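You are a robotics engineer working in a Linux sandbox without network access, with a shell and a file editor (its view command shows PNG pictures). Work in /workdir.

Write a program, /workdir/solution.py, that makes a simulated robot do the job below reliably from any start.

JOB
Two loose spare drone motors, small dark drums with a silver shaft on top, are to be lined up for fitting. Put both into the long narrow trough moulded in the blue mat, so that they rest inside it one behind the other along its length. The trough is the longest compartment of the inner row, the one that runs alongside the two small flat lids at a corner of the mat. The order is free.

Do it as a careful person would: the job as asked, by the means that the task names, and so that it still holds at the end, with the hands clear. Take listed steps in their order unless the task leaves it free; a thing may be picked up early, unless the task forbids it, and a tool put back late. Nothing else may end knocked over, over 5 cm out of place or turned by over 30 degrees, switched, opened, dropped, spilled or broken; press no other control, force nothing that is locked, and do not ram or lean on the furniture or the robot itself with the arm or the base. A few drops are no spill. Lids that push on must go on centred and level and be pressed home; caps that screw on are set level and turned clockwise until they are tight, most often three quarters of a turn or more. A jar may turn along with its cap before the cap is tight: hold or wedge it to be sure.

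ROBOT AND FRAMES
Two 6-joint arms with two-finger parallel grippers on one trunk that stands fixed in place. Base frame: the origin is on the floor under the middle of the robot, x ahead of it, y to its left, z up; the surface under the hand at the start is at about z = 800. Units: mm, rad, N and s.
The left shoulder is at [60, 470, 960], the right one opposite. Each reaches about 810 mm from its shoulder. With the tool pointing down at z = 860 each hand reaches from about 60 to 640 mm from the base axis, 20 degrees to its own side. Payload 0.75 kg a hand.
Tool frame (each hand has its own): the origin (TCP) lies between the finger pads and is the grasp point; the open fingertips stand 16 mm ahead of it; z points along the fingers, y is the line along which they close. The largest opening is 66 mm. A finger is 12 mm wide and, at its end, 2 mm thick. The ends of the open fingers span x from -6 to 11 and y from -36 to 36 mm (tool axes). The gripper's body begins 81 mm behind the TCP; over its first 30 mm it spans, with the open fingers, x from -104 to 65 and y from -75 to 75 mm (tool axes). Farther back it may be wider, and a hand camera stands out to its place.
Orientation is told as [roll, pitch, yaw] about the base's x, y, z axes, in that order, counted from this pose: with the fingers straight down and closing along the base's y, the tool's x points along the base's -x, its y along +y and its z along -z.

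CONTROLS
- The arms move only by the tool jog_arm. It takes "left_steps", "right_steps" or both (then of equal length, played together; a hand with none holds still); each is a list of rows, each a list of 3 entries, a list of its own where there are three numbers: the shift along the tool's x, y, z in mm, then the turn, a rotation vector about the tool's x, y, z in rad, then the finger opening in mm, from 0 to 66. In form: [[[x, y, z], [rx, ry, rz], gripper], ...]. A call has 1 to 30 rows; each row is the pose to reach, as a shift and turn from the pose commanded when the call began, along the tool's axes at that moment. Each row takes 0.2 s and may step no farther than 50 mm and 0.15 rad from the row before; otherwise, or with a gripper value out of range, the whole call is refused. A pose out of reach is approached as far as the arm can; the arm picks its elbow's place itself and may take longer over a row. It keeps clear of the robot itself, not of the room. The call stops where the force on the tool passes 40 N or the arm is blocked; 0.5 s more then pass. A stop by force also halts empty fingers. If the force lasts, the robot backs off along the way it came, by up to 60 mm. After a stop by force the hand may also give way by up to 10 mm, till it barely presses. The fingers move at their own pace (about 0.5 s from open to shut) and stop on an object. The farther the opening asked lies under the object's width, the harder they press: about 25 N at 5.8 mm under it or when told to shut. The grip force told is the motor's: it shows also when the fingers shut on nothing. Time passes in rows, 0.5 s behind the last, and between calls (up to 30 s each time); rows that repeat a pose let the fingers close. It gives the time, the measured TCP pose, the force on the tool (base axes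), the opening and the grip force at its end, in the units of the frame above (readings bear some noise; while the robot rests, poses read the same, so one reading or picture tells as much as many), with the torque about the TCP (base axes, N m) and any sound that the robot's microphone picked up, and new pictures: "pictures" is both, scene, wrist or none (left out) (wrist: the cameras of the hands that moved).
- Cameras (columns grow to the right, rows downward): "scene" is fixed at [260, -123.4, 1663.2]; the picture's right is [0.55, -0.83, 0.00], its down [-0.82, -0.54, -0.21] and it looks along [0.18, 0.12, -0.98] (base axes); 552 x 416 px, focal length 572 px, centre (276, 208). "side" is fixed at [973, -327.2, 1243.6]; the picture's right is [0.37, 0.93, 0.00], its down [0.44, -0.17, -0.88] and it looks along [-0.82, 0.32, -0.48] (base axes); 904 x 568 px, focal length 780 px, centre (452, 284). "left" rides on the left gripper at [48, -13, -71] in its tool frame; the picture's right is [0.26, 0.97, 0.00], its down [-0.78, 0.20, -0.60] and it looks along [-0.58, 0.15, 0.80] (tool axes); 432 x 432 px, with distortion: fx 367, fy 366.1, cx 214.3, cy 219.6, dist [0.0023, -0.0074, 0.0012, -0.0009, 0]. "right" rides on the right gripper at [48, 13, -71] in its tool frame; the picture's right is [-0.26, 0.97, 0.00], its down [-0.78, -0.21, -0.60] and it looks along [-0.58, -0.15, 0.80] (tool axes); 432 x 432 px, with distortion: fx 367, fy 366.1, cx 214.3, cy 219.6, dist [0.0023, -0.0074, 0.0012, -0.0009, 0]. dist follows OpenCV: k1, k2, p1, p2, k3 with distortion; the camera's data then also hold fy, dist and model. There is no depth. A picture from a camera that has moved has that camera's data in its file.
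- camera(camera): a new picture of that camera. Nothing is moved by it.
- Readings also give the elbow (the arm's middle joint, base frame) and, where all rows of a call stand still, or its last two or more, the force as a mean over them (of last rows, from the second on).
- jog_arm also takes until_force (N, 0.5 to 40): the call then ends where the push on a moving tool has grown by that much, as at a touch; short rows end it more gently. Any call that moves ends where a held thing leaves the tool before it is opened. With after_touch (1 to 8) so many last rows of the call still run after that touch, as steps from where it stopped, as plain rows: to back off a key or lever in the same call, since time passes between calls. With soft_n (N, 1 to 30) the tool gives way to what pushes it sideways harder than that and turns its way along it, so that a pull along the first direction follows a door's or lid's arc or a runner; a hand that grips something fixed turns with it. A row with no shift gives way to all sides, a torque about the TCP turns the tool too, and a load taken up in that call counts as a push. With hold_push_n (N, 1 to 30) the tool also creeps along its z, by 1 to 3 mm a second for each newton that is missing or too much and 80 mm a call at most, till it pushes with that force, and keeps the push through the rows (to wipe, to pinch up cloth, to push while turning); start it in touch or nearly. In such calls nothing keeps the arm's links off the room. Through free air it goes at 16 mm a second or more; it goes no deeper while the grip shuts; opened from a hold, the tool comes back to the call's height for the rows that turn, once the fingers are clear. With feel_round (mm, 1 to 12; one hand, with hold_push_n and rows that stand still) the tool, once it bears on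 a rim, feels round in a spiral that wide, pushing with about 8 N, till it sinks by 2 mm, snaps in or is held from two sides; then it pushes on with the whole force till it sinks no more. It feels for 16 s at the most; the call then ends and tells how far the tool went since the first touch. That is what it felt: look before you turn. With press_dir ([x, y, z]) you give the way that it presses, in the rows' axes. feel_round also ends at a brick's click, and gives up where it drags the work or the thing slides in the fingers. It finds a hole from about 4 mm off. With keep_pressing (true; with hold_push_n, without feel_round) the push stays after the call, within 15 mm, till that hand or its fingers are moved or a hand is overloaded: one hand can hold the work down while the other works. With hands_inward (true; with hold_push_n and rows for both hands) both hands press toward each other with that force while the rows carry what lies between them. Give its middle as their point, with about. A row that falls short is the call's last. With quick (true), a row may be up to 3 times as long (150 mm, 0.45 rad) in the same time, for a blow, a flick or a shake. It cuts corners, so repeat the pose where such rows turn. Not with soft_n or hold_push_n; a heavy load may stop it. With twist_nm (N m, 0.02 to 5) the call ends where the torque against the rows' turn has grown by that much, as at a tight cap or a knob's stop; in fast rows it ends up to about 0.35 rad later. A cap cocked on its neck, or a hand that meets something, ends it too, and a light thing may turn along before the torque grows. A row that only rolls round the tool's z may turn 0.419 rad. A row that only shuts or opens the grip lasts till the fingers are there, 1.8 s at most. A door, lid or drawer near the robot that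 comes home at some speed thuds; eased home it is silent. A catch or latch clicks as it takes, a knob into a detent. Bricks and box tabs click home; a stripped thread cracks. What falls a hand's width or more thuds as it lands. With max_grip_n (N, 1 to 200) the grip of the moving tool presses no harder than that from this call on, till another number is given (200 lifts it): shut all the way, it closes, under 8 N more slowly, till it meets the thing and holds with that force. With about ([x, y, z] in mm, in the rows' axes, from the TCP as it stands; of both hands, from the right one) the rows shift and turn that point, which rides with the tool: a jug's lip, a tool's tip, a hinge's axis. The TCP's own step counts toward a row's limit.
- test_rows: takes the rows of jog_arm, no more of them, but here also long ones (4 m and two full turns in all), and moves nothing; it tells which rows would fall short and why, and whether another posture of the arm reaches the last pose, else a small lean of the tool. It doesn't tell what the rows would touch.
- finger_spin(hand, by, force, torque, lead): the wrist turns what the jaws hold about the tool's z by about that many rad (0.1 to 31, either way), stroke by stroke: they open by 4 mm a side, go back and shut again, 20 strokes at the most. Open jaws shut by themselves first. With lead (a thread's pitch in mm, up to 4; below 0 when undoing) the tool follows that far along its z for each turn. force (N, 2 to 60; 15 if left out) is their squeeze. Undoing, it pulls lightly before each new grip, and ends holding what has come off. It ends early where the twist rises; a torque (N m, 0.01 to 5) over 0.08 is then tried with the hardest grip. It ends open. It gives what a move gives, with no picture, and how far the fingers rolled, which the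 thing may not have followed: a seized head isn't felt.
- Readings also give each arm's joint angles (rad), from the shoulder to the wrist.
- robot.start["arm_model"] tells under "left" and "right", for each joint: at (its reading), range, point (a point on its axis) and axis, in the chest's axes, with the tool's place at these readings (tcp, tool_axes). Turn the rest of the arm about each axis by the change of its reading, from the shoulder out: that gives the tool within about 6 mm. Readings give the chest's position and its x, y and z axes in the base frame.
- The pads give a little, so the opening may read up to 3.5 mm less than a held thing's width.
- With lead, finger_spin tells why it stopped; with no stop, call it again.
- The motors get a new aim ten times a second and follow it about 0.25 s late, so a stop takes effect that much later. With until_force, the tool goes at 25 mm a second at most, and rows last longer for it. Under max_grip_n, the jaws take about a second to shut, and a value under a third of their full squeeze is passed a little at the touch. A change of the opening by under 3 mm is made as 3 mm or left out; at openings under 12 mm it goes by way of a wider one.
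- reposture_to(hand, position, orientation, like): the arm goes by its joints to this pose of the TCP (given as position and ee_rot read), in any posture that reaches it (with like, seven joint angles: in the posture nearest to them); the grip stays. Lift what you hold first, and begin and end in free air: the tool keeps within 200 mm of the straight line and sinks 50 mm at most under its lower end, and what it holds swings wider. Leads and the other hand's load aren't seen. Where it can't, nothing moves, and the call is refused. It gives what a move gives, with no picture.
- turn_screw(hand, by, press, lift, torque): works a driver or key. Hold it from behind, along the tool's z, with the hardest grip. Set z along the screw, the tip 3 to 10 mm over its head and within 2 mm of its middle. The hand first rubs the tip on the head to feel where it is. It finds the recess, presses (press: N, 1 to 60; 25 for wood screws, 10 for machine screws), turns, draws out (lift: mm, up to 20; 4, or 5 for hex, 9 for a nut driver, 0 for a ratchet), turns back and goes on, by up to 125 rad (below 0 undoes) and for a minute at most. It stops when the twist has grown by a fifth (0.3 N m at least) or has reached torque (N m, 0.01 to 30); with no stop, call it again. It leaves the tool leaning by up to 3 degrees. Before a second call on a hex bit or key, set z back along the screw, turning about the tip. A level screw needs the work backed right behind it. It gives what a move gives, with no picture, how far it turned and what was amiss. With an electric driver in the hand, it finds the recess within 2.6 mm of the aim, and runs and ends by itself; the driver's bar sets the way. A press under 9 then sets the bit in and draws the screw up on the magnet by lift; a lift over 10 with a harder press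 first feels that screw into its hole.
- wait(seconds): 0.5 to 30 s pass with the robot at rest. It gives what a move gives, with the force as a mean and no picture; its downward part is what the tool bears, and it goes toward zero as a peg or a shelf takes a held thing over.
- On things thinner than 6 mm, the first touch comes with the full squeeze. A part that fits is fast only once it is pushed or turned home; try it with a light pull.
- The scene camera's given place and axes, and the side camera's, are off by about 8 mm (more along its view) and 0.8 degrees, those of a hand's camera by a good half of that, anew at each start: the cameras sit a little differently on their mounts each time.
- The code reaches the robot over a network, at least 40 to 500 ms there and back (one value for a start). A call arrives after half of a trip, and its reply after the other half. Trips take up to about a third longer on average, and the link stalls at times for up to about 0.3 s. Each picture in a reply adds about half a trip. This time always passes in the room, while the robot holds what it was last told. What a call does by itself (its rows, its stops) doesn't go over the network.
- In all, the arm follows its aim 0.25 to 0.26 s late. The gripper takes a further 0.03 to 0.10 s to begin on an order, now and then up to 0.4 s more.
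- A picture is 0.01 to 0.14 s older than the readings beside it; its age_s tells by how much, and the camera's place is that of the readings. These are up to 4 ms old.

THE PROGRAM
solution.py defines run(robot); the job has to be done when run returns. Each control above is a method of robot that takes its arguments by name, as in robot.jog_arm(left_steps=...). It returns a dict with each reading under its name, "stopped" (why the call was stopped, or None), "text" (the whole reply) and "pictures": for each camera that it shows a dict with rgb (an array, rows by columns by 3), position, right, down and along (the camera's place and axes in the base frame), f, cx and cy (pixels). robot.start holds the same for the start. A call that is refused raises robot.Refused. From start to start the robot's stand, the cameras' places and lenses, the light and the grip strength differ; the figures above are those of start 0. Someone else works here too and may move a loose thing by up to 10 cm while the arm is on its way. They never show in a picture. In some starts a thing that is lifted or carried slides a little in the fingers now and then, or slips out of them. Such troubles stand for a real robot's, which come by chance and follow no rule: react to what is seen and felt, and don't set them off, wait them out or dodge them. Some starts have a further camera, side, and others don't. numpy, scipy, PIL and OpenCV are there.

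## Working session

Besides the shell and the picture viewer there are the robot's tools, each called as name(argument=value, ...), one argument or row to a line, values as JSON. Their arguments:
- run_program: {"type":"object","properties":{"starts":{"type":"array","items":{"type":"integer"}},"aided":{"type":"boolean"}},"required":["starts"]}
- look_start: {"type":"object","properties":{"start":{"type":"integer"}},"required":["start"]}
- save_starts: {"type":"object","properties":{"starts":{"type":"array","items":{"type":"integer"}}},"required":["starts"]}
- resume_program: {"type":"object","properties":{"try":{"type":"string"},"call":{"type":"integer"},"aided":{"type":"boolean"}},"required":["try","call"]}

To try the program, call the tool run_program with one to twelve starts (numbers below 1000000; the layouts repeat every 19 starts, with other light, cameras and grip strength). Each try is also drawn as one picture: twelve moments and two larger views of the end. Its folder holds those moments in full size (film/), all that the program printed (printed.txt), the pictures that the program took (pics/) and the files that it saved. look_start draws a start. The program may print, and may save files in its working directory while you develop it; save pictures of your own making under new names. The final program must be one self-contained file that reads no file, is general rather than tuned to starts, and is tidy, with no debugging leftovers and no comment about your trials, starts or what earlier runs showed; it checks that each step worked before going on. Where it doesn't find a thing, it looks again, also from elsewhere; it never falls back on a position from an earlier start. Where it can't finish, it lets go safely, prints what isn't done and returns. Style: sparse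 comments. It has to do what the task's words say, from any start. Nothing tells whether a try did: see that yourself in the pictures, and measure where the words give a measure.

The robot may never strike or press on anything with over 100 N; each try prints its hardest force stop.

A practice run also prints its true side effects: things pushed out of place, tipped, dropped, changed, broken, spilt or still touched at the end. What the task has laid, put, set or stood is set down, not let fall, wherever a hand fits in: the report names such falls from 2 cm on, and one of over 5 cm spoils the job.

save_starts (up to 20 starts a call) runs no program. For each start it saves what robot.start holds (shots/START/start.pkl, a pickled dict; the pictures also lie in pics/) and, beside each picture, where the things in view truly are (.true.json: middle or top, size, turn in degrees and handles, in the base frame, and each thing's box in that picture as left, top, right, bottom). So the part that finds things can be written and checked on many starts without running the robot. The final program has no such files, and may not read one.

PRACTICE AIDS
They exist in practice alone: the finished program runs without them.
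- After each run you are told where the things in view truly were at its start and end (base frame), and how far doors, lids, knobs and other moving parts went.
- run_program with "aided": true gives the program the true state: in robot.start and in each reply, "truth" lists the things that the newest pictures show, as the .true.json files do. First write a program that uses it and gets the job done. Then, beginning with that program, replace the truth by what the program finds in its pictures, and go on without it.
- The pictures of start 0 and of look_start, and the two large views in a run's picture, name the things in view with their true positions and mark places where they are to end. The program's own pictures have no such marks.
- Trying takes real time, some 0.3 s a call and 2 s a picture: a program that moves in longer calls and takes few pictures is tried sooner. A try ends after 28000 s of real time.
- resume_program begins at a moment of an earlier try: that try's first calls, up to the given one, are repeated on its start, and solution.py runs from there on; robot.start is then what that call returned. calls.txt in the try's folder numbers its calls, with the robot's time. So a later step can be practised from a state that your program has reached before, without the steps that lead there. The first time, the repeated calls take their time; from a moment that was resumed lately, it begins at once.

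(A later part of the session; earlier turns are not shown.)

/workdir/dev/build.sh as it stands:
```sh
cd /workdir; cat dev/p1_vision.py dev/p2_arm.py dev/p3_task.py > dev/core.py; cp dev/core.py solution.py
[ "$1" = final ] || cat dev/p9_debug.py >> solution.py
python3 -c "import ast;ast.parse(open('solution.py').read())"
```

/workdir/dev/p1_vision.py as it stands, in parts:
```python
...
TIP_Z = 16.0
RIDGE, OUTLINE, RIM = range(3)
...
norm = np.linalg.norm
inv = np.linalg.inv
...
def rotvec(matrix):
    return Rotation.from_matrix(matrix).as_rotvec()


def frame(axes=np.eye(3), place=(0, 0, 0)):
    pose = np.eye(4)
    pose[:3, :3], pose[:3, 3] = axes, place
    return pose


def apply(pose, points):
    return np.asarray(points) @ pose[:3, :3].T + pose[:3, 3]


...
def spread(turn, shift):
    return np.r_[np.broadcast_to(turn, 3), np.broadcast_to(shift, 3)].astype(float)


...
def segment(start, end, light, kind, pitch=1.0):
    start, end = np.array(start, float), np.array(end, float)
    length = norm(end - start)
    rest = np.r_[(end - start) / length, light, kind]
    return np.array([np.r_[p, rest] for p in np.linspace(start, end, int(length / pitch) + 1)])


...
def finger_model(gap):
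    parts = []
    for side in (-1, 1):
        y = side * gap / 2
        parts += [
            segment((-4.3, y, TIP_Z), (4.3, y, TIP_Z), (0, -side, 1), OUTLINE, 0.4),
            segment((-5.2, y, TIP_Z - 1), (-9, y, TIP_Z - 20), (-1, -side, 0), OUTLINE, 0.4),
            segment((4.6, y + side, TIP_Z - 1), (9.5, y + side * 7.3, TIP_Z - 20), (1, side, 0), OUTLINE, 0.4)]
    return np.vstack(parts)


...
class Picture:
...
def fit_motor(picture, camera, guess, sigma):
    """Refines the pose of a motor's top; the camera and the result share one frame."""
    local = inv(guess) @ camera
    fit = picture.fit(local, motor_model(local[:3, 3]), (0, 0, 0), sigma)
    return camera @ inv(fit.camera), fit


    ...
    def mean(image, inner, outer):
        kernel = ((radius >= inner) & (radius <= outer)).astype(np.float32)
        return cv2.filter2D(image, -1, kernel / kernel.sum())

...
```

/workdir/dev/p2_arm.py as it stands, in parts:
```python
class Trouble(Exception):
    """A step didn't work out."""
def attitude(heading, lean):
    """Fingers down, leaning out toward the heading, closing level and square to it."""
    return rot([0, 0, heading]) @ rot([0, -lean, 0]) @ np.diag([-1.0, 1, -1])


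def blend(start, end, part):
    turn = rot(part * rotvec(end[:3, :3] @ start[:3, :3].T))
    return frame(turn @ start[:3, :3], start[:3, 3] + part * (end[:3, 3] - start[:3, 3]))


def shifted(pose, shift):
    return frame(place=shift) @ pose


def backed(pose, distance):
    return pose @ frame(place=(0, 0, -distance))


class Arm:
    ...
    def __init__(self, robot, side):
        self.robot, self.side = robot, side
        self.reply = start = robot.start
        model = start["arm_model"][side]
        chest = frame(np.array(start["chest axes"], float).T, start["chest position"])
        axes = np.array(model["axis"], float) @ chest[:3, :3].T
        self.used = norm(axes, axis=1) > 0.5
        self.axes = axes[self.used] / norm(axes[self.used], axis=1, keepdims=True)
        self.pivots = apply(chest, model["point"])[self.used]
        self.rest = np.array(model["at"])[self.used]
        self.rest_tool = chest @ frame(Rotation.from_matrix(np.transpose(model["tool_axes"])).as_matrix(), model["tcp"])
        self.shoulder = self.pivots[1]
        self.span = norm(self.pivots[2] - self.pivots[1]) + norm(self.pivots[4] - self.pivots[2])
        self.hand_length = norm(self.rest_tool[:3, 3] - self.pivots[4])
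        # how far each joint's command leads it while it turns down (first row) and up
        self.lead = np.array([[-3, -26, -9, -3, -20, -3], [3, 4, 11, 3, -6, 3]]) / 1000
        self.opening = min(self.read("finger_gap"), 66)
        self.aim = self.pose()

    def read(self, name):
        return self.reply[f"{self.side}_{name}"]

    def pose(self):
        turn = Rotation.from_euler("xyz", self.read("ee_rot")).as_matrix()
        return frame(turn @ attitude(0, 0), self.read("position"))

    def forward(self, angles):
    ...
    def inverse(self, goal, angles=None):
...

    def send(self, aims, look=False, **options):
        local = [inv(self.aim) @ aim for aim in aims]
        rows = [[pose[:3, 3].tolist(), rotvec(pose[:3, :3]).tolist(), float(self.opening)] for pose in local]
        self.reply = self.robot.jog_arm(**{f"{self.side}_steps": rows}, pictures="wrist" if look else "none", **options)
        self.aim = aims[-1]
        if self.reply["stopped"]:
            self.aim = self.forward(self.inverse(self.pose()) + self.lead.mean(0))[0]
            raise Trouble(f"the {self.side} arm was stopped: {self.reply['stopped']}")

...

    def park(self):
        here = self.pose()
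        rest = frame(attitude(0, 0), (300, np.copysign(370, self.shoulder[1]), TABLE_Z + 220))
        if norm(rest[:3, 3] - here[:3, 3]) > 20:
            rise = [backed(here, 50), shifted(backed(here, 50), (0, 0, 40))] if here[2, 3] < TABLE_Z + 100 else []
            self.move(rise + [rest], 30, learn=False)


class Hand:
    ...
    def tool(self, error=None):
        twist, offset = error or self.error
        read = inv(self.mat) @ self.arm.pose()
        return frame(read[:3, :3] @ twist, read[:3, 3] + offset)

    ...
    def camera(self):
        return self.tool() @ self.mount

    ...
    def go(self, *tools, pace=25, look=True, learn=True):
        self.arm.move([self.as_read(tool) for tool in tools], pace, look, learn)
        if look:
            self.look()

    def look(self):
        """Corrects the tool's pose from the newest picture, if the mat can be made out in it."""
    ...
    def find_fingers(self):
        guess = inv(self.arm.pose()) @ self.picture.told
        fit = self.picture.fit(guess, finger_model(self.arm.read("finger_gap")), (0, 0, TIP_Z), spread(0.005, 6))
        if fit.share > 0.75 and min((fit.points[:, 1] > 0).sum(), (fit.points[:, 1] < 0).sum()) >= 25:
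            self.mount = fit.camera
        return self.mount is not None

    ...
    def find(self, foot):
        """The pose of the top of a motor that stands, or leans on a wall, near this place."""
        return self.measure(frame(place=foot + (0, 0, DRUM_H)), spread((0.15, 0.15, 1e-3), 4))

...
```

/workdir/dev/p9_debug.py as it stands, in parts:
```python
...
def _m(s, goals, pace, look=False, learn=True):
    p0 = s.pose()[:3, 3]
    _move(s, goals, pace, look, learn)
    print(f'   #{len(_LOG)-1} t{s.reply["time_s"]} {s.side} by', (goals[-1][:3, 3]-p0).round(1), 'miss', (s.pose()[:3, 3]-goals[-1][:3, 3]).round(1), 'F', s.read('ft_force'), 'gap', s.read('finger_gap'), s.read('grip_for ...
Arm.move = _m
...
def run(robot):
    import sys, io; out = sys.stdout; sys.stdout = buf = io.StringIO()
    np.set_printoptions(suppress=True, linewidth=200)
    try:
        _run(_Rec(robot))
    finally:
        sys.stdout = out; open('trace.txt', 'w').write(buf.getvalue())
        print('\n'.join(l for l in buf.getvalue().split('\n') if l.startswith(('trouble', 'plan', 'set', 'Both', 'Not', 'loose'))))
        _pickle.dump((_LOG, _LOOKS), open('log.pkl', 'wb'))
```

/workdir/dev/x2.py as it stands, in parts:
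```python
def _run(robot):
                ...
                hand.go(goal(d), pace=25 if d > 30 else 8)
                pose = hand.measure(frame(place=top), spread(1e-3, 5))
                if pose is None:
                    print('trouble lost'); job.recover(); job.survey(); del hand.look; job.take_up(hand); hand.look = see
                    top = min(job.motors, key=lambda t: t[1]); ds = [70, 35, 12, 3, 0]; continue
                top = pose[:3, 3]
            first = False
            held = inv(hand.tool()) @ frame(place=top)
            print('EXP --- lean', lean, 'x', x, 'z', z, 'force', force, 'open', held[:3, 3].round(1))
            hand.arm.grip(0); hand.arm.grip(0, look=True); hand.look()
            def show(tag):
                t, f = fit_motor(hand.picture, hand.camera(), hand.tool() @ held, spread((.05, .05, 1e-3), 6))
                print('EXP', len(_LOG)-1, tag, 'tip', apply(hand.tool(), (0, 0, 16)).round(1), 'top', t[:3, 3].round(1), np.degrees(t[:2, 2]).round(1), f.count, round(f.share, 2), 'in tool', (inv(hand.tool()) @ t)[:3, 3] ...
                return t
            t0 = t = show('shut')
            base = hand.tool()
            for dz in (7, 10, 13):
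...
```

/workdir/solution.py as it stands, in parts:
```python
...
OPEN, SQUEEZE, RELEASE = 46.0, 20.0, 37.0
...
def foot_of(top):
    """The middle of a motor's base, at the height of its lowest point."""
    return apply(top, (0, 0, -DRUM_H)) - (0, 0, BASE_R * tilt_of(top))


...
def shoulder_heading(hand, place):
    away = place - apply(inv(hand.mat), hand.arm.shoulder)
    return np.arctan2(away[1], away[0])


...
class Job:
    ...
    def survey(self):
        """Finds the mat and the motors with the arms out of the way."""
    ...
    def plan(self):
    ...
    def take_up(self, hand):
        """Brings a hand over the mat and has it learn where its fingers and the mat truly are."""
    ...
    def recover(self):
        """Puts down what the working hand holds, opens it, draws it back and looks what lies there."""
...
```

```bash
cd /workdir; python3 - <<'E'
import re
p=open('dev/p1_vision.py').read()
old=p[p.index("        parts += [\n            segment((-4.3"):p.index("    return np.vstack(parts)")]
new='''        parts += [
            segment((-2.5, y, TIP_Z), (6, y, TIP_Z), (0, -side, 1), OUTLINE, 0.4),
            segment((-3.3, y, TIP_Z - 1.5), (-9.4, y + 1.6 * side, TIP_Z - 20), (-1, -side, 0), OUTLINE, 0.4),
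            segment((7.5, y + 1.1 * side, TIP_Z - 1.5), (11.2, y + 9.2 * side, TIP_Z - 20), (1, side, 0), OUTLINE, 0.4)]
'''
p=p.replace(old,new)
open('dev/p1_vision.py','w').write(p)

p=open('dev/p2_arm.py').read()
p=p.replace('''def shifted(pose, shift):''','''def steps_between(start, end, pace, turn):
    way = inv(start) @ end
    return int(np.ceil(max(norm(way[:3, 3]) / pace, norm(rotvec(way[:3, :3])) / turn, 1)))


def shifted(pose, shift):''')
old=p[p.index("    def send(self"):p.index("    def park(self")]
new='''    def send(self, aims, look):
        path = []
        for start, end in zip([self.aim] + aims, aims):
            rows = steps_between(start, end, 45, 0.13)
            path += [blend(start, end, (row + 1) / rows) for row in range(rows)]
        while path:
            aims, path = path[:30], path[30:]
            local = [inv(self.aim) @ aim for aim in aims]
            rows = [[pose[:3, 3].tolist(), rotvec(pose[:3, :3]).tolist(), float(self.opening)] for pose in local]
            self.reply = self.robot.jog_arm(**{f"{self.side}_steps": rows},
                                            pictures="wrist" if look and not path else "none")
            if self.reply["stopped"]:
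                self.aim = self.pose()
                raise Trouble(f"the {self.side} arm was stopped: {self.reply['stopped']}")
            self.aim = aims[-1]

    def move(self, goals, pace, look=False, learn=True):
        """Goes straight from goal to goal, by about pace mm a row and easing into the last."""
        here = self.pose()
        first = angles = self.inverse(here)
        lead = np.clip(self.inverse(self.aim, angles) - angles, self.lead[0] - 0.003, self.lead[1] + 0.003)
        aims, way = [], np.zeros(6)
        for goal in goals:
            rows = steps_between(here, goal, pace, 0.08)
            parts = np.arange(1, rows + 1) / rows
            if goal is goals[-1]:
                parts = np.r_[parts[:-1], 1 - 0.4 / rows, 1 - 0.1 / rows, 1]
            for part in parts:
                after = self.inverse(blend(here, goal, part), angles)
                turns = np.abs(after - angles) > 3e-4
                way = np.where(turns, np.sign(after - angles), way)
                lead = np.where(way > 0, np.maximum(lead, self.lead[1]), lead)
                lead = np.where(way < 0, np.minimum(lead, self.lead[0]), lead)
                angles = after
                aims.append(self.forward(angles + lead)[0])
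            here = goal
        self.send(aims, look)
        reached = self.inverse(self.pose())
        for row, sign in enumerate((-1, 1)):
            learnt = learn & (way == sign) & (sign * (reached - first) > 0.006)
            self.lead[row] += learnt * 0.5 * (angles + lead - reached - self.lead[row])

    def grip(self, opening, look=False):
        """Takes the push off the joints, then moves the fingers."""
        slack = self.forward(self.inverse(self.pose()) + self.lead.mean(0))[0]
        self.send([slack], False)
        self.opening = opening
        self.send([slack] * 2, look)

'''
p=p.replace(old,new)
p=p.replace("(0, 0, TIP_Z), spread(0.005, 6))","(0, 0, TIP_Z), spread(0.007, 7))")
open('dev/p2_arm.py','w').write(p)
E
cat > dev/x3.py <<'E'

def _run(robot):
    job = Job(robot)
    job.survey()
    job.take_up(job.plan().hand)
    hand = job.active
    def gp(foot, heading, lean, gm):
        gx = gm + 8 * np.sin(lean); axes = attitude(heading, lean)
        return frame(axes, foot - axes @ (gx, 0, TIP_Z + (6 - gx) * np.tan(lean)))
    foot = min(job.loose, key=lambda t: t[1])
    heading = 0.4 * shoulder_heading(hand, foot)
    trials = [(16, -1.5, -3), (16, 1.3, -3), (16, 4.3, -3)] * 2 + [(16, 0, 5), (0, 0, 6), (30, 0, 3), (16, 0, 5), (0, 0, 6)]
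    first = True
    for lean, gm, h in trials:
        try:
            lean = np.radians(lean)
            hand.arm.opening = OPEN
            ds = [90, 42, 12, h] if first else [14, h]
            while ds:
                d = ds.pop(0)
                g = gp(foot, heading, lean, gm)
                hand.go(backed(g, d) if d > 10 else shifted(g, (0, 0, d)), pace=25 if d > 30 else 8, learn=d > 0)
                top = hand.find(foot)
                if top is None:
                    print('EXP lost'); job.recover(); job.loose, job.seated = [], []; job.survey(); job.take_up(hand)
                    foot = min(job.loose, key=lambda t: t[1]); ds = [90, 42, 12, h]; continue
                foot = foot_of(top)
            first = False
            held = inv(hand.tool()) @ top
            print('EXP --- lean', np.degrees(lean).round(), 'gm', gm, 'h', h, 'open', held[:3, 3].round(1), 'miss', apply(inv(hand.tool()), gp(foot, heading, lean, gm)[:3, 3]).round(1), 'F', hand.arm.read('ft_force'))
            hand.arm.grip(SQUEEZE, look=True); hand.look()
            def show(tag):
                t, f = fit_motor(hand.picture, hand.camera(), hand.tool() @ held, spread((.1, .1, 1e-3), 6))
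                print('EXP', len(_LOG)-1, tag, 'tool', hand.tool()[:3, 3].round(1), 'top', t[:3, 3].round(1), np.degrees(t[:2, 2]).round(1), f.count, round(f.share, 2), 'in tool', (inv(hand.tool()) @ t)[:3, 3].round(1), 'gap', hand.arm.read('finger_gap'), hand.arm.read('grip_force'), hand.arm.read('ft_force'))
                return t
            t0 = t = show('shut')
            base = hand.tool()
            hand.go(shifted(base, (0, 0, 8 if h > 0 else 14)), pace=6)
            t = show('up')
            if t[2, 3] - t0[2, 3] > 3 and h < 0:
                hand.go(shifted(base, (-50, 0, 14)), shifted(base, (0, 0, 14)), pace=12)
                t = show('carried')
            if t[2, 3] - t0[2, 3] > 1.5:
                hand.go(shifted(hand.tool(), (0, 0, t0[2, 3] - t[2, 3] - 1)), pace=4, learn=False)
                t = show('down')
            hand.arm.grip(OPEN)
            hand.go(backed(hand.tool(), 25), pace=12)
            foot = np.r_[t[:2, 3], foot[2]]
        except Trouble as e:
            print('EXP trouble', e)
            hand.arm.grip(OPEN)
            hand.go(backed(hand.tool(), 25), pace=12)
E
sed -i "s/('trouble', 'plan', 'set', 'Both', 'Not', 'loose')/('trouble', 'plan', 'set', 'Both', 'Not', 'loose', 'EXP')/" dev/p9_debug.py
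sh dev/build.sh; cat dev/x3.py >> solution.py
```

```text
(no output)
```

run_program(
  starts=[0,1,2,4],
)

```text
start 0: the program ran to its end; ended at 254 s after 108 calls; force stops 0; side effects: none; picture: runs/008_start0/film.png
truly, at the start (base frame, mm): spare motor middle [440.0, -40.0, 804.0], turned -90.0 degrees; long mat tray top [536.0, -92.0, 802.0], turned -90.0 degrees; spare motor middle [460.0, -110.0, 804.0], turned -90.0 degrees; spare motor's bell middle [440.0, -40.0, 813.0], turned to -0.0 degrees (shut 0.0, open 360.0); silicone work mat middle [447.0, -225.0, 803.0], turned -90.0 degrees; spare motor's bell middle [460.0, -110.0, 813.0], turned to -0.0 degrees (shut 0.0, open 360.0); outer screw box lid middle [579.0, -39.0, 807.0], turned to -0.0 degrees (shut 0.0, open 150.0); inner screw box lid middle [579.0, -115.0, 807.0], turned to -0.0 degrees (shut 0.0, open 150.0); battery pack middle [660.0, -200.0, 824.0], turned -90.0 degrees; battery pack middle [665.0, 10.0, 824.0], turned -90.0 degrees; black wire of the yellow pack middle [668.0, 85.0, 817.0]; plug of the yellow pack middle [665.0, 137.0, 809.0], turned 0.0 degrees; red wire of the yellow pack middle [677.0, 85.0, 817.0]; black wire of the red pack middle [663.0, -125.0, 817.0]; red wire of the red pack middle [672.0, -125.0, 817.0]; circuit board middle [650.0, -360.0, 806.0], turned -82.0 degrees
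truly, at the end (base frame, mm): spare motor middle [441.0, -40.0, 804.0], turned -90.0 degrees; long mat tray top [537.0, -92.0, 802.0], turned -90.0 degrees; spare motor middle [466.0, -120.0, 804.0], turned -93.0 degrees; spare motor's bell middle [466.0, -120.0, 813.0], turned to 7.7 degrees (shut 0.0, open 360.0); spare motor's bell middle [441.0, -40.0, 813.0], turned to -0.0 degrees (shut 0.0, open 360.0); inner screw box lid middle [580.0, -114.0, 807.0], turned to -0.0 degrees (shut 0.0, open 150.0); silicone work mat middle [448.0, -225.0, 803.0], turned -90.0 degrees; outer screw box lid middle [580.0, -39.0, 807.0], turned to -0.0 degrees (shut 0.0, open 150.0); black wire of the red pack middle [663.0, -125.0, 817.0]; plug of the red pack middle [660.0, -73.0, 809.0], turned 0.0 degrees; red wire of the red pack middle [672.0, -125.0, 817.0]; battery pack middle [660.0, -200.0, 824.0], turned -90.0 degrees; battery pack middle [665.0, 10.0, 824.0], turned -90.0 degrees; battery pack middle [740.0, -170.0, 824.0], turned -90.0 degrees; black wire of the green pack middle [743.0, -95.0, 817.0]; plug of the green pack middle [740.0, -43.0, 809.0], turned 0.0 degrees
truly, parts that move: spare motor's bell turns from 0 (shut) to 360 (open) degrees: -0 at the start, -0 to -0 on the way, 0 at the end; spare motor's bell turns from 0 (shut) to 360 (open) degrees: -0 at the start, -0 to -0 on the way, 0 at the end; outer screw box lid turns from 0 (shut) to 150 (open) degrees: -0 at the start, -0 to 0.1 on the way, -0 at the end; inner screw box lid turns from 0 (shut) to 150 (open) degrees: -0 at the start, -0 to -0 on the way, -0 at the end; brass insert slides from 0 (shut) to 5 (open) mm: 0 at the start, 0 to 0 on the way, 0 at the end; throttle stick turns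 from -25 (shut) to 25 (open) degrees: -25 at the start, -25 to -25 on the way, -25 at the end; spare motor's bell turns from 0 (shut) to 360 (open) degrees: 1.5 at the start, 1.5 to 1.5 on the way, 1.5 at the end; spare motor's bell turns from 0 (shut) to 360 (open) degrees: 1.5 at the start, 1.5 to 1.5 on the way, 1.5 at the end
p tool [ 17.2 107.   33.6] top [ 15.6 106.2  31.6] [-0.3  0.7] 66 0.87 in tool [ 2.2 -0.3  1.4] gap 26.4 24.2 [-1.0, -2.5, -9.5]
EXP 62 carried tool [ 17.4 105.9  33.7] top [ 15.8 105.1  31.8] [-0.5  0.1] 69 0.9 in tool [ 2.2 -0.3  1.3] gap 26.4 24.6 [-12.6, -12.1, 0.7]
EXP 63 down tool [ 17.1 104.2  20.9] top [ 15.8 103.6  18.6] [-0.6 -0.3] 72 0.92 in tool [ 2.  -0.3  1.8] gap 26.4 24.5 [1.1, 2.4, 11.6]
EXP --- lean 16.0 gm 0 h 5 open [-2.3  0.4  4.2] miss [-0.3  0.4  2.8] F [-13.1, -11.7, 1.9]
EXP 70 shut tool [ 13.3 102.2  21.5] top [ 16.9 102.9  18.3] [-0.7  0.2] 68 0.85 in tool [-2.6 -0.4  4. ] gap 26.4 24.5 [8.2, 10.0, -0.8]
EXP 71 up tool [ 13.2 102.2  29. ] top [ 16.6 102.9  25.8] [-0.5  0.3] 69 0.87 in tool [-2.5 -0.4  4. ] gap 26.4 24.1 [-0.2, 0.0, -9.6]
EXP 72 down tool [ 12.9 101.9  21.4] top [ 16.4 102.6  18.3] [-0.6  0.3] 68 0.84 in tool [-2.5 -0.3  4. ] gap 26.4 24.3 [-3.6, -3.0, 7.2]
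EXP --- lean 0.0 gm 0 h 6 open [0.4 0.3 6. ] miss [0.1 0.2 6.2] F [-14.5, -13.3, 2.8]
EXP 79 shut tool [ 18.8 104.5  23.9] top [ 17.8 104.   16.8] [-0.6 -0.5] 62 0.89 in tool [ 1.1 -0.3  7.1] gap 26.4 24.9 [4.9, 4.6, 2.6]
EXP 80 up tool [ 19.5 105.2  34.4] top [ 17.9 104.7  17.5] [-0.3 -0.5] 70 0.93 in tool [ 1.7 -0.2 16.9] gap 25.4 22.2 [-0.2, -0.5, -6.1]
EXP --- lean 30.0 gm 0 h 3 open [-5.   0.1  6. ] miss [-1.   0.2  2.8] F [-9.5, -11.4, 7.1]
EXP 87 shut tool [  5.  110.2  23.8] top [ 12.1 111.9  20.9] [-0.2 -0.7] 66 0.86 in tool [-4.9 -0.6  6.1] gap 26.4 24.9 [4.2, 5.1, 0.0]
EXP 88 up tool [  4.5 108.7  33.6] top [ 12.2 110.5  30.9] [ 3.1 -0.4] 63 0.83 in tool [-5.6 -0.6  6.3] gap 26.4 24.6 [1.1, 0.6, -9.0]
EXP 89 down tool [  5.2 110.   23.8] top [ 13.1 111.8  21.3] [ 2.1 -0.2] 65 0.87 in tool [-5.6 -0.7  6.2] gap 26.4 24.6 [-1.8, -1.5, 8.0]
EXP --- lean 16.0 gm 0 h 5 open [ 0.9 -1.5  5.9] miss [ 2.9 -1.4  4.4] F [-12.0, -10.8, 3.4]
EXP 96 shut tool [ 16.9 105.3  26. ] top [ 16.8 104.9  18.6] [-0.1  0.2] 72 0.95 in tool [ 2.2 -0.3  7.1] gap 26.4 24.0 [-3.8, -2.8, -0.6]
EXP 97 up tool [ 18.1 105.8  35. ] top [ 16.6 105.1  18.8] [0.2 0.2] 75 0.95 in tool [ 6.1 -0.2 15.1] gap 26.4 24.8 [2.2, 1.5, -6.9]
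EXP --- lean 0.0 gm 0 h 6 open [1.6 0.9 6.1] miss [1.3 0.9 6.4] F [-8.7, -7.0, 3.0]
EXP 104 shut tool [ 21.4 104.1  23.9] top [ 19.1 103.1  16.2] [-0.9 -0.2] 60 0.83 in tool [ 2.5 -0.3  7.7] gap 26.4 24.5 [-5.2, -6.3, -0.3]
EXP 105 up tool [ 20.8 103.9  30.8] top [ 18.8 103.1  16.2] [-0.8  0.9] 68 0.88 in tool [ 2.  -0.2 14.6] gap 26.4 24.6 [-3.6, -2.9, -6.0]

start 1: the program ran to its end; ended at 238 s after 111 calls; force stops 0; side effects: none; picture: runs/008_start1/film.png
truly, at the start (base frame, mm): spare motor middle [440.0, 10.0, 804.0], turned -90.0 degrees; long mat tray top [536.0, -42.0, 802.0], turned -90.0 degrees; spare motor middle [460.0, -60.0, 804.0], turned -90.0 degrees; spare motor's bell middle [440.0, 10.0, 813.0], turned to -0.0 degrees (shut 0.0, open 360.0); spare motor's bell middle [460.0, -60.0, 813.0], turned to -0.0 degrees (shut 0.0, open 360.0); silicone work mat middle [447.0, -175.0, 803.0], turned -90.0 degrees; outer screw box lid middle [579.0, 11.0, 807.0], turned to -0.0 degrees (shut 0.0, open 150.0); inner screw box lid middle [579.0, -65.0, 807.0], turned to -0.0 degrees (shut 0.0, open 150.0); black wire of the yellow pack middle [668.0, 135.0, 817.0]; battery pack middle [665.0, 60.0, 824.0], turned -90.0 degrees; plug of the yellow pack middle [665.0, 187.0, 809.0], turned 0.0 degrees; red wire of the yellow pack middle [677.0, 135.0, 817.0]; plug of the red pack middle [660.0, -23.0, 809.0], turned 0.0 degrees; pitch stick middle [714.0, 236.0, 863.0], turned to 0.0 degrees (shut -25.0, open 25.0); battery pack middle [660.0, -150.0, 824.0], turned -90.0 degrees; pitch gimbal middle [714.0, 236.0, 839.0], turned to -0.0 degrees (shut -25.0, open 25.0)
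truly, at the end (base frame, mm): spare motor middle [440.0, 10.0, 804.0], turned -90.0 degrees; long mat tray top [537.0, -42.0, 802.0], turned -90.0 degrees; spare motor middle [418.0, -34.0, 804.0], turned -100.0 degrees; spare motor's bell middle [418.0, -34.0, 813.0], turned to -10.1 degrees (shut 0.0, open 360.0); spare motor's bell middle [440.0, 10.0, 813.0], turned to 0.0 degrees (shut 0.0, open 360.0); silicone work mat middle [448.0, -175.0, 803.0], turned -90.0 degrees; inner screw box lid middle [579.0, -64.0, 807.0], turned to -0.0 degrees (shut 0.0, open 150.0); outer screw box lid middle [579.0, 11.0, 807.0], turned to -0.0 degrees (shut 0.0, open 150.0); plug of the red pack middle [660.0, -23.0, 809.0], turned 0.0 degrees; black wire of the red pack middle [663.0, -75.0, 817.0]; red wire of the red pack middle [672.0, -75.0, 817.0]; battery pack middle [665.0, 60.0, 824.0], turned -90.0 degrees; battery pack middle [660.0, -150.0, 824.0], turned -90.0 degrees; black wire of the yellow pack middle [668.0, 135.0, 817.0]; red wire of the yellow pack middle [677.0, 135.0, 817.0]; black wire of the green pack middle [743.0, -45.0, 817.0]
truly, parts that move: spare motor's bell turns from 0 (shut) to 360 (open) degrees: -0 at the start, -0 to -0 on the way, 0 at the end; spare motor's bell turns from 0 (shut) to 360 (open) degrees: -0 at the start, -0 to -0 on the way, -0 at the end; outer screw box lid turns from 0 (shut) to 150 (open) degrees: -0 at the start, -0 to -0 on the way, -0 at the end; inner screw box lid turns from 0 (shut) to 150 (open) degrees: -0 at the start, -0 to -0 on the way, -0 at the end; pitch stick turns from -25 (shut) to 25 (open) degrees: 0 at the start, 0 to 0 on the way, 0 at the end; pitch gimbal turns from -25 (shut) to 25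 (open) degrees: -0 at the start, -0 to -0 on the way, -0 at the end; throttle stick turns from -25 (shut) to 25 (open) degrees: -25 at the start, -25 to -25 on the way, -25 at the end; spare motor's bell turns from 0 (shut) to 360 (open) degrees: 1.4 at the start, 1.4 to 3.9 on the way, 3.9 at the end
-9.6]
EXP trouble the right arm was stopped: stopped in row 9 (right hand): the held thing left the tool; the commanded pose is now the measured one
EXP lost
EXP --- lean 16.0 gm 4.3 h -3 open [ 2.7 -1.   2.1] miss [ 0.4 -1.1  1.9] F [-11.6, -12.2, 7.5]
EXP 66 shut tool [-24.2 128.   20.2] top [-26.8 126.9  17.8] [-0.3 -0. ] 67 0.93 in tool [ 3.4 -0.2  1.5] gap 26.4 30.5 [8.2, 11.5, -0.7]
EXP trouble the right arm was stopped: stopped in row 5 (right hand): the held thing left the tool; the commanded pose is now the measured one
EXP --- lean 16.0 gm 0 h 5 open [-0.5  0.4  5.7] miss [1.5 0.4 4.2] F [-11.6, -14.3, 1.3]
EXP 74 shut tool [-29.2 132.3  21. ] top [-26.7 132.7  17.1] [-0.8 -0.2] 66 0.92 in tool [-1.4 -0.4  4.4] gap 26.4 30.9 [6.6, 9.6, 0.2]
EXP 75 up tool [-28.7 132.3  27. ] top [-26.2 132.6  23.2] [-0.8  0.2] 67 0.92 in tool [-1.3 -0.4  4.4] gap 26.4 30.4 [-0.1, -0.4, -8.2]
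EXP 76 down tool [-28.4 132.4  20.9] top [-25.7 132.8  16.9] [-1.  -0.1] 65 0.9 in tool [-1.4 -0.5  4.5] gap 26.4 30.8 [2.1, 3.3, 7.2]
EXP --- lean 0.0 gm 0 h 6 open [-0.5  0.6  3. ] miss [-0.7  0.5  3.2] F [-9.5, -10.8, 3.8]
EXP 83 shut tool [-25.1 132.7  23.5] top [-26.1 132.   16.9] [-0.5  0. ] 55 0.89 in tool [ 1.1 -0.3  6.6] gap 26.4 29.9 [4.1, 4.4, 0.6]
EXP 84 up tool [-24.9 132.8  32.8] top [-26.3 132.1  17.1] [-0.2  0.3] 62 0.9 in tool [ 1.4 -0.2 15.8] gap 26.4 30.0 [4.9, 5.1, -5.2]
EXP --- lean 30.0 gm 0 h 3 open [-0.4  0.8  7.9] miss [3.5 0.7 4.8] F [-9.9, -12.8, 2.7]
EXP 91 shut tool [-30.5 134.8  25.1] top [-27.2 135.4  17.4] [-0.6  0.3] 63 0.93 in tool [ 1.1 -0.4  8.3] gap 26.4 30.0 [-0.4, -1.9, 0.3]
EXP trouble the right arm was stopped: stopped in row 4 (right hand): the held thing left the tool; the commanded pose is now the measured one
EXP --- lean 16.0 gm 0 h 5 open [-0.2 -0.8  6. ] miss [ 1.8 -0.9  4.5] F [-10.6, -12.4, 3.0]
EXP 99 shut tool [-30.9 141.2  23.5] top [-29.5 141.3  17.5] [-0.4 -0.1] 64 0.93 in tool [ 0.4 -0.4  6.2] gap 26.4 30.3 [-0.4, -1.0, -0.4]
EXP 100 up tool [-30.1 141.2  30.9] top [-29.5 141.2  17.3] [0.  0.4] 65 0.94 in tool [ 3.2 -0.2 13.2] gap 26.4 30.6 [-0.6, -1.7, -7.9]
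EXP --- lean 0.0 gm 0 h 6 open [ 1.3 -0.4  5. ] miss [ 1.1 -0.6  5.3] F [-15.5, -17.5, 1.7]
EXP 107 shut tool [-28.  141.9  22.2] top [-29.4 141.2  17.2] [-0.2  0. ] 57 0.89 in tool [ 1.6 -0.2  5.1] gap 26.4 31.2 [-7.5, -8.6, 1.0]
EXP 108 up tool [-27.8 142.   31.1] top [-29.5 141.3  17.1] [-0.1  0.2] 64 0.94 in tool [ 1.7 -0.2 14. ] gap 26.4 30.6 [0.1, -0.9, -7.1]

start 2: the program ran to its end; ended at 220 s after 104 calls; force stops 0; side effects: none; picture: runs/008_start2/film.png
truly, at the start (base frame, mm): spare motor middle [440.0, 60.0, 804.0], turned -90.0 degrees; long mat tray top [537.0, 8.0, 802.0], turned -90.0 degrees; spare motor middle [460.0, -10.0, 804.0], turned -90.0 degrees; spare motor's bell middle [440.0, 60.0, 813.0], turned to -0.0 degrees (shut 0.0, open 360.0); spare motor's bell middle [460.0, -10.0, 813.0], turned to -0.0 degrees (shut 0.0, open 360.0); outer screw box lid middle [579.0, 61.0, 807.0], turned to -0.0 degrees (shut 0.0, open 150.0); silicone work mat middle [447.0, -125.0, 803.0], turned -90.0 degrees; black wire of the yellow pack middle [668.0, 185.0, 817.0]; plug of the yellow pack middle [665.0, 237.0, 809.0], turned 0.0 degrees; red wire of the yellow pack middle [677.0, 185.0, 817.0]; battery pack middle [665.0, 110.0, 824.0], turned -90.0 degrees; inner screw box lid middle [579.0, -15.0, 807.0], turned to -0.0 degrees (shut 0.0, open 150.0); pitch stick middle [714.0, 286.0, 863.0], turned to 0.0 degrees (shut -25.0, open 25.0); pitch gimbal middle [714.0, 286.0, 839.0], turned to -0.0 degrees (shut -25.0, open 25.0); plug of the red pack middle [660.0, 27.0, 809.0], turned 0.0 degrees; throttle stick middle [703.0, 374.0, 861.0], turned to -25.0 degrees (shut -25.0, open 25.0)
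truly, at the end (base frame, mm): spare motor middle [440.0, 59.0, 804.0], turned -90.0 degrees; long mat tray top [537.0, 7.0, 802.0], turned -90.0 degrees; spare motor middle [392.0, -32.0, 804.0], turned -71.0 degrees; spare motor's bell middle [392.0, -32.0, 813.0], turned to 0.7 degrees (shut 0.0, open 360.0); spare motor's bell middle [440.0, 59.0, 813.0], turned to -0.0 degrees (shut 0.0, open 360.0); silicone work mat middle [448.0, -126.0, 803.0], turned -90.0 degrees; inner screw box lid middle [579.0, -15.0, 807.0], turned to -0.0 degrees (shut 0.0, open 150.0); outer screw box lid middle [579.0, 60.0, 807.0], turned to -0.0 degrees (shut 0.0, open 150.0); black wire of the red pack middle [663.0, -25.0, 817.0]; plug of the red pack middle [660.0, 27.0, 809.0], turned 0.0 degrees; battery pack middle [660.0, -100.0, 824.0], turned -90.0 degrees; red wire of the red pack middle [672.0, -25.0, 817.0]; battery pack middle [665.0, 110.0, 824.0], turned -90.0 degrees; black wire of the yellow pack middle [668.0, 185.0, 817.0]; circuit board middle [650.0, -260.0, 806.0], turned -82.0 degrees; battery pack middle [740.0, -70.0, 824.0], turned -90.0 degrees
truly, parts that move: spare motor's bell turns from 0 (shut) to 360 (open) degrees: -0 at the start, -0 to -0 on the way, 0 at the end; spare motor's bell turns from 0 (shut) to 360 (open) degrees: -0 at the start, -0 to -0 on the way, -0 at the end; outer screw box lid turns from 0 (shut) to 150 (open) degrees: -0 at the start, -0 to -0 on the way, -0 at the end; inner screw box lid turns from 0 (shut) to 150 (open) degrees: -0 at the start, -0 to -0 on the way, -0 at the end; pitch stick turns from -25 (shut) to 25 (open) degrees: 0 at the start, 0 to 0 on the way, 0 at the end; pitch gimbal turns from -25 (shut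) to 25 (open) degrees: -0 at the start, -0 to -0 on the way, -0 at the end; throttle stick turns from -25 (shut) to 25 (open) degrees: -25 at the start, -25 to -25 on the way, -25 at the end; spare motor's bell turns from 0 (shut) to 360 (open) degrees: -0 at the start, -0 to -0 on the way, -0 at the end
9, -8.9]
EXP 57 carried tool [-54.7  79.5  29.1] top [-51.5  78.8  26.4] [-0.3 -0.4] 68 0.91 in tool [-2.4  0.4  3.5] gap 26.4 31.8 [-15.7, 27.2, -0.8]
EXP 58 down tool [-54.6  80.   20.5] top [-51.2  79.3  17.6] [-0.3 -0.4] 66 0.9 in tool [-2.6  0.5  3.8] gap 26.4 32.3 [-2.2, 2.0, 6.2]
EXP --- lean 16.0 gm 4.3 h -3 open [ 0.5 -0.5  2.7] miss [-1.7 -0.6  2.4] F [-16.7, 27.9, 9.3]
EXP 65 shut tool [-51.8  81.7  20.5] top [-51.   81.8  18. ] [-0.3  0.1] 66 0.93 in tool [-0.   0.4  2.7] gap 26.0 32.5 [3.8, -6.2, -0.7]
EXP 66 up tool [-54.2  84.6  30. ] top [-53.4  84.7  27.4] [ 0.1 -0.4] 67 0.92 in tool [-0.   0.4  2.6] gap 26.0 32.3 [11.4, -21.2, -5.8]
EXP 67 carried tool [-55.4  85.4  30. ] top [-54.5  85.6  27.4] [ 0.1 -0.7] 67 0.92 in tool [-0.   0.4  2.7] gap 26.0 32.6 [-15.6, 26.7, 0.2]
EXP 68 down tool [-54.4  86.8  20.7] top [-53.6  86.9  18.1] [ 0.2 -0.9] 67 0.93 in tool [-0.   0.4  2.7] gap 26.0 32.3 [-1.3, 0.5, 7.7]
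EXP --- lean 16.0 gm 0 h 5 open [-2.7 -3.4  4. ] miss [-0.6 -3.5  2.6] F [-13.8, 22.8, 3.2]
EXP 75 shut tool [-56.1  92.4  20.3] top [-52.   91.7  18.4] [0.2 1.7] 63 0.88 in tool [-3.4  0.7  3. ] gap 26.4 32.9 [2.9, -5.2, -0.9]
EXP 76 up tool [-58.2  94.8  24.8] top [-54.1  94.1  22.7] [0.6 1.1] 64 0.88 in tool [-3.4  0.7  3.1] gap 26.4 32.1 [3.4, -6.8, -7.9]
EXP 77 down tool [-58.6  96.1  20.4] top [-54.6  95.3  18.5] [0.5 1.2] 63 0.88 in tool [-3.3  0.7  2.9] gap 26.4 31.9 [2.3, -5.4, 6.5]
EXP trouble a pose is out of reach
EXP --- lean 30.0 gm 0 h 3 open [-3.4  1.8  5.4] miss [0.5 1.8 2.2] F [-10.8, 19.6, 5.4]
EXP 87 shut tool [-59.5  95.2  23.5] top [-54.3  94.   19.3] [-0.7  0.4] 61 0.86 in tool [-2.4  0.6  6.3] gap 26.0 32.3 [0.6, -0.8, 1.9]
EXP 88 up tool [-60.2  97.3  28.8] top [-54.9  96.1  24.5] [-0.7 -0.1] 61 0.86 in tool [-2.5  0.6  6.4] gap 26.0 32.7 [7.9, -15.2, -8.1]
EXP 89 down tool [-59.4  96.8  22.3] top [-54.1  95.6  18.1] [-1.   0.1] 61 0.86 in tool [-2.5  0.6  6.3] gap 26.0 32.5 [-1.6, 3.1, 5.3]
EXP --- lean 16.0 gm 0 h 5 open [ 0.5 -2.1  3.9] miss [ 2.5 -2.1  2.4] F [-13.6, 22.8, 3.5]
EXP 96 shut tool [-53.6  96.6  21.5] top [-53.5  97.   17.7] [-0.5  0.4] 66 0.93 in tool [1.1 0.4 3.7] gap 26.0 32.5 [9.3, -18.4, 0.7]
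EXP 97 up tool [-54.5  96.9  27.7] top [-54.5  97.3  23.9] [-0.3  0.5] 68 0.93 in tool [1.1 0.4 3.6] gap 26.0 32.5 [6.8, -11.1, -6.9]
EXP 98 down tool [-53.5  96.2  21.4] top [-53.4  96.6  17.6] [-0.6  0.5] 67 0.93 in tool [1.1 0.4 3.6] gap 26.0 31.9 [2.8, -2.1, 8.0]
EXP trouble a pose is out of reach

start 4: the program ran to its end; ended at 241 s after 108 calls; force stops 0; side effects: none; picture: runs/008_start4/film.png
truly, at the start (base frame, mm): spare motor middle [440.0, 10.0, 804.0], turned -90.0 degrees; long mat tray top [536.0, -42.0, 802.0], turned -90.0 degrees; spare motor middle [460.0, -60.0, 804.0], turned -90.0 degrees; spare motor's bell middle [440.0, 10.0, 813.0], turned to -0.0 degrees (shut 0.0, open 360.0); spare motor's bell middle [460.0, -60.0, 813.0], turned to -0.0 degrees (shut 0.0, open 360.0); silicone work mat middle [447.0, -175.0, 803.0], turned -90.0 degrees; outer screw box lid middle [579.0, 11.0, 807.0], turned to -0.0 degrees (shut 0.0, open 150.0); inner screw box lid middle [579.0, -65.0, 807.0], turned to -0.0 degrees (shut 0.0, open 150.0); battery pack middle [665.0, 60.0, 824.0], turned -90.0 degrees; black wire of the yellow pack middle [668.0, 135.0, 817.0]; plug of the yellow pack middle [665.0, 187.0, 809.0], turned 0.0 degrees; red wire of the yellow pack middle [677.0, 135.0, 817.0]; battery pack middle [660.0, -150.0, 824.0], turned -90.0 degrees; plug of the red pack middle [660.0, -23.0, 809.0], turned 0.0 degrees; circuit board middle [650.0, -310.0, 806.0], turned -82.0 degrees; pitch stick middle [714.0, 236.0, 863.0], turned to 0.0 degrees (shut -25.0, open 25.0)
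truly, at the end (base frame, mm): spare motor middle [357.0, 15.0, 804.0], turned -106.0 degrees; long mat tray top [537.0, -42.0, 802.0], turned -90.0 degrees; spare motor middle [461.0, -32.0, 804.0], turned -91.0 degrees; spare motor's bell middle [461.0, -32.0, 813.0], turned to 6.2 degrees (shut 0.0, open 360.0); spare motor's bell middle [357.0, 15.0, 813.0], turned to 0.3 degrees (shut 0.0, open 360.0); inner screw box lid middle [580.0, -64.0, 807.0], turned to -0.0 degrees (shut 0.0, open 150.0); outer screw box lid middle [580.0, 11.0, 807.0], turned to -0.0 degrees (shut 0.0, open 150.0); silicone work mat middle [448.0, -175.0, 803.0], turned -90.0 degrees; plug of the red pack middle [660.0, -23.0, 809.0], turned 0.0 degrees; black wire of the red pack middle [663.0, -75.0, 817.0]; red wire of the red pack middle [672.0, -75.0, 817.0]; battery pack middle [665.0, 60.0, 824.0], turned -90.0 degrees; battery pack middle [660.0, -150.0, 824.0], turned -90.0 degrees; black wire of the yellow pack middle [668.0, 135.0, 817.0]; red wire of the yellow pack middle [677.0, 135.0, 817.0]; plug of the green pack middle [740.0, 7.0, 809.0], turned 0.0 degrees
truly, parts that move: spare motor's bell turns from 0 (shut) to 360 (open) degrees: -0 at the start, -0 to -0 on the way, 0 at the end; spare motor's bell turns from 0 (shut) to 360 (open) degrees: -0 at the start, -0 to -0 on the way, -0 at the end; outer screw box lid turns from 0 (shut) to 150 (open) degrees: -0 at the start, -0 to -0 on the way, -0 at the end; inner screw box lid turns from 0 (shut) to 150 (open) degrees: -0 at the start, -0 to -0 on the way, -0 at the end; pitch stick turns from -25 (shut) to 25 (open) degrees: 0 at the start, 0 to 0 on the way, 0 at the end; throttle stick turns from -25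 (shut) to 25 (open) degrees: -25 at the start, -25 to -25 on the way, -25 at the end; spare motor's bell turns from 0 (shut) to 360 (open) degrees: 1 at the start, 1 to 1 on the way, 1 at the end; spare motor's bell turns from 0 (shut) to 360 (open) degrees: 1.1 at the start, 1.1 to 1.1 on the way, 1.1 at the end
 [ 16.4 126.1  32.1] [-1.4  0.4] 68 0.97 in tool [ 6.6 -0.2  0.2] gap 26.1 31.8 [0.4, -0.8, -8.8]
EXP 62 carried tool [ 21.6 127.7  32.1] top [ 15.8 125.6  29.9] [-1.   0.6] 60 0.97 in tool [ 6.6 -0.2  0.4] gap 26.1 32.4 [-16.1, -16.3, 0.0]
EXP 63 down tool [ 23.1 126.7  19.5] top [ 17.5 124.6  17.1] [-0.7  0.2] 65 0.98 in tool [ 6.4 -0.2  0.6] gap 26.1 32.2 [2.5, 3.2, 10.4]
EXP --- lean 16.0 gm 0 h 5 open [ 0.5 -1.9  6.7] miss [ 2.4 -2.   5.3] F [-13.9, -13.7, 2.6]
EXP 70 shut tool [ 18.9 126.6  24.8] top [ 18.2 126.   16.7] [-1.2  0. ] 62 0.97 in tool [ 3.1 -0.4  7.5] gap 26.1 31.9 [2.1, 2.0, 0.2]
EXP 71 up tool [ 18.6 126.7  34.8] top [ 17.2 126.1  17.3] [-0.4  0.3] 66 0.96 in tool [ 6.5 -0.2 16.3] gap 26.1 32.0 [-1.2, -2.4, -7.4]
EXP trouble the right arm was stopped: stopped in row 1 (right hand): the held thing left the tool; the commanded pose is now the measured one
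EXP --- lean 0.0 gm 0 h 6 open [-0.1  0.6  7.7] miss [-0.5  0.4  8.1] F [-21.0, -22.3, 0.0]
EXP 79 shut tool [ 18.8 131.3  29.8] top [ 16.6 130.4  15.8] [-1.6  0.2] 59 0.92 in tool [ 2.5 -0.4 14. ] gap 26.1 32.6 [8.7, 8.5, 4.1]
EXP trouble the right arm was stopped: stopped in row 4 (right hand): the held thing left the tool; the commanded pose is now the measured one
EXP --- lean 30.0 gm 0 h 3 open [-0.7 -0.3  9. ] miss [ 3.2 -0.3  5.9] F [-9.9, -13.5, 2.3]
EXP 87 shut tool [ 12.5 135.5  25.7] top [ 16.7 136.5  16.9] [-1.1  0. ] 58 0.94 in tool [ 0.8 -0.4  9.7] gap 26.1 32.3 [6.4, 9.6, 0.2]
EXP trouble the right arm was stopped: stopped in row 4 (right hand): the held thing left the tool; the commanded pose is now the measured one
EXP --- lean 16.0 gm 0 h 5 open [-0.2  0.1  5.6] miss [1.7 0.1 4.2] F [-15.0, -18.2, 1.1]
EXP 95 shut tool [ 13.4 142.6  22. ] top [ 14.4 142.6  16.5] [-1.3 -0.2] 63 0.95 in tool [ 0.5 -0.4  5.5] gap 26.1 32.5 [5.3, 5.6, -0.4]
EXP 96 up tool [ 14.3 143.   28.9] top [ 13.7 142.6  17.2] [-0.5  0.2] 60 0.95 in tool [ 3.9 -0.2 11. ] gap 26.1 32.6 [-0.2, 0.4, -6.8]
EXP --- lean 0.0 gm 0 h 6 open [ 1.8 -0.5  8.7] miss [ 1.5 -0.8  9. ] F [-10.6, -10.5, -4.2]
EXP 103 shut tool [ 15.2 143.   19.3] top [ 14.2 142.4  17.4] [-1.6 -0.1] 49 0.84 in tool [ 1.2 -0.3  1.9] gap 26.1 32.2 [17.5, 18.7, 0.0]
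EXP 104 up tool [ 15.4 143.8  29.6] top [ 14.3 143.1  27.8] [-1.4 -0.2] 61 0.94 in tool [ 1.3 -0.3  1.8] gap 26.1 32.4 [-8.3, -9.4, -5.9]
EXP 105 down tool [ 15.5 143.4  18. ] top [ 14.4 142.7  16.3] [-1.3 -0.2] 52 0.96 in tool [ 1.3 -0.3  1.7] gap 26.1 32.3 [7.3, 7.7, 10.7]
```

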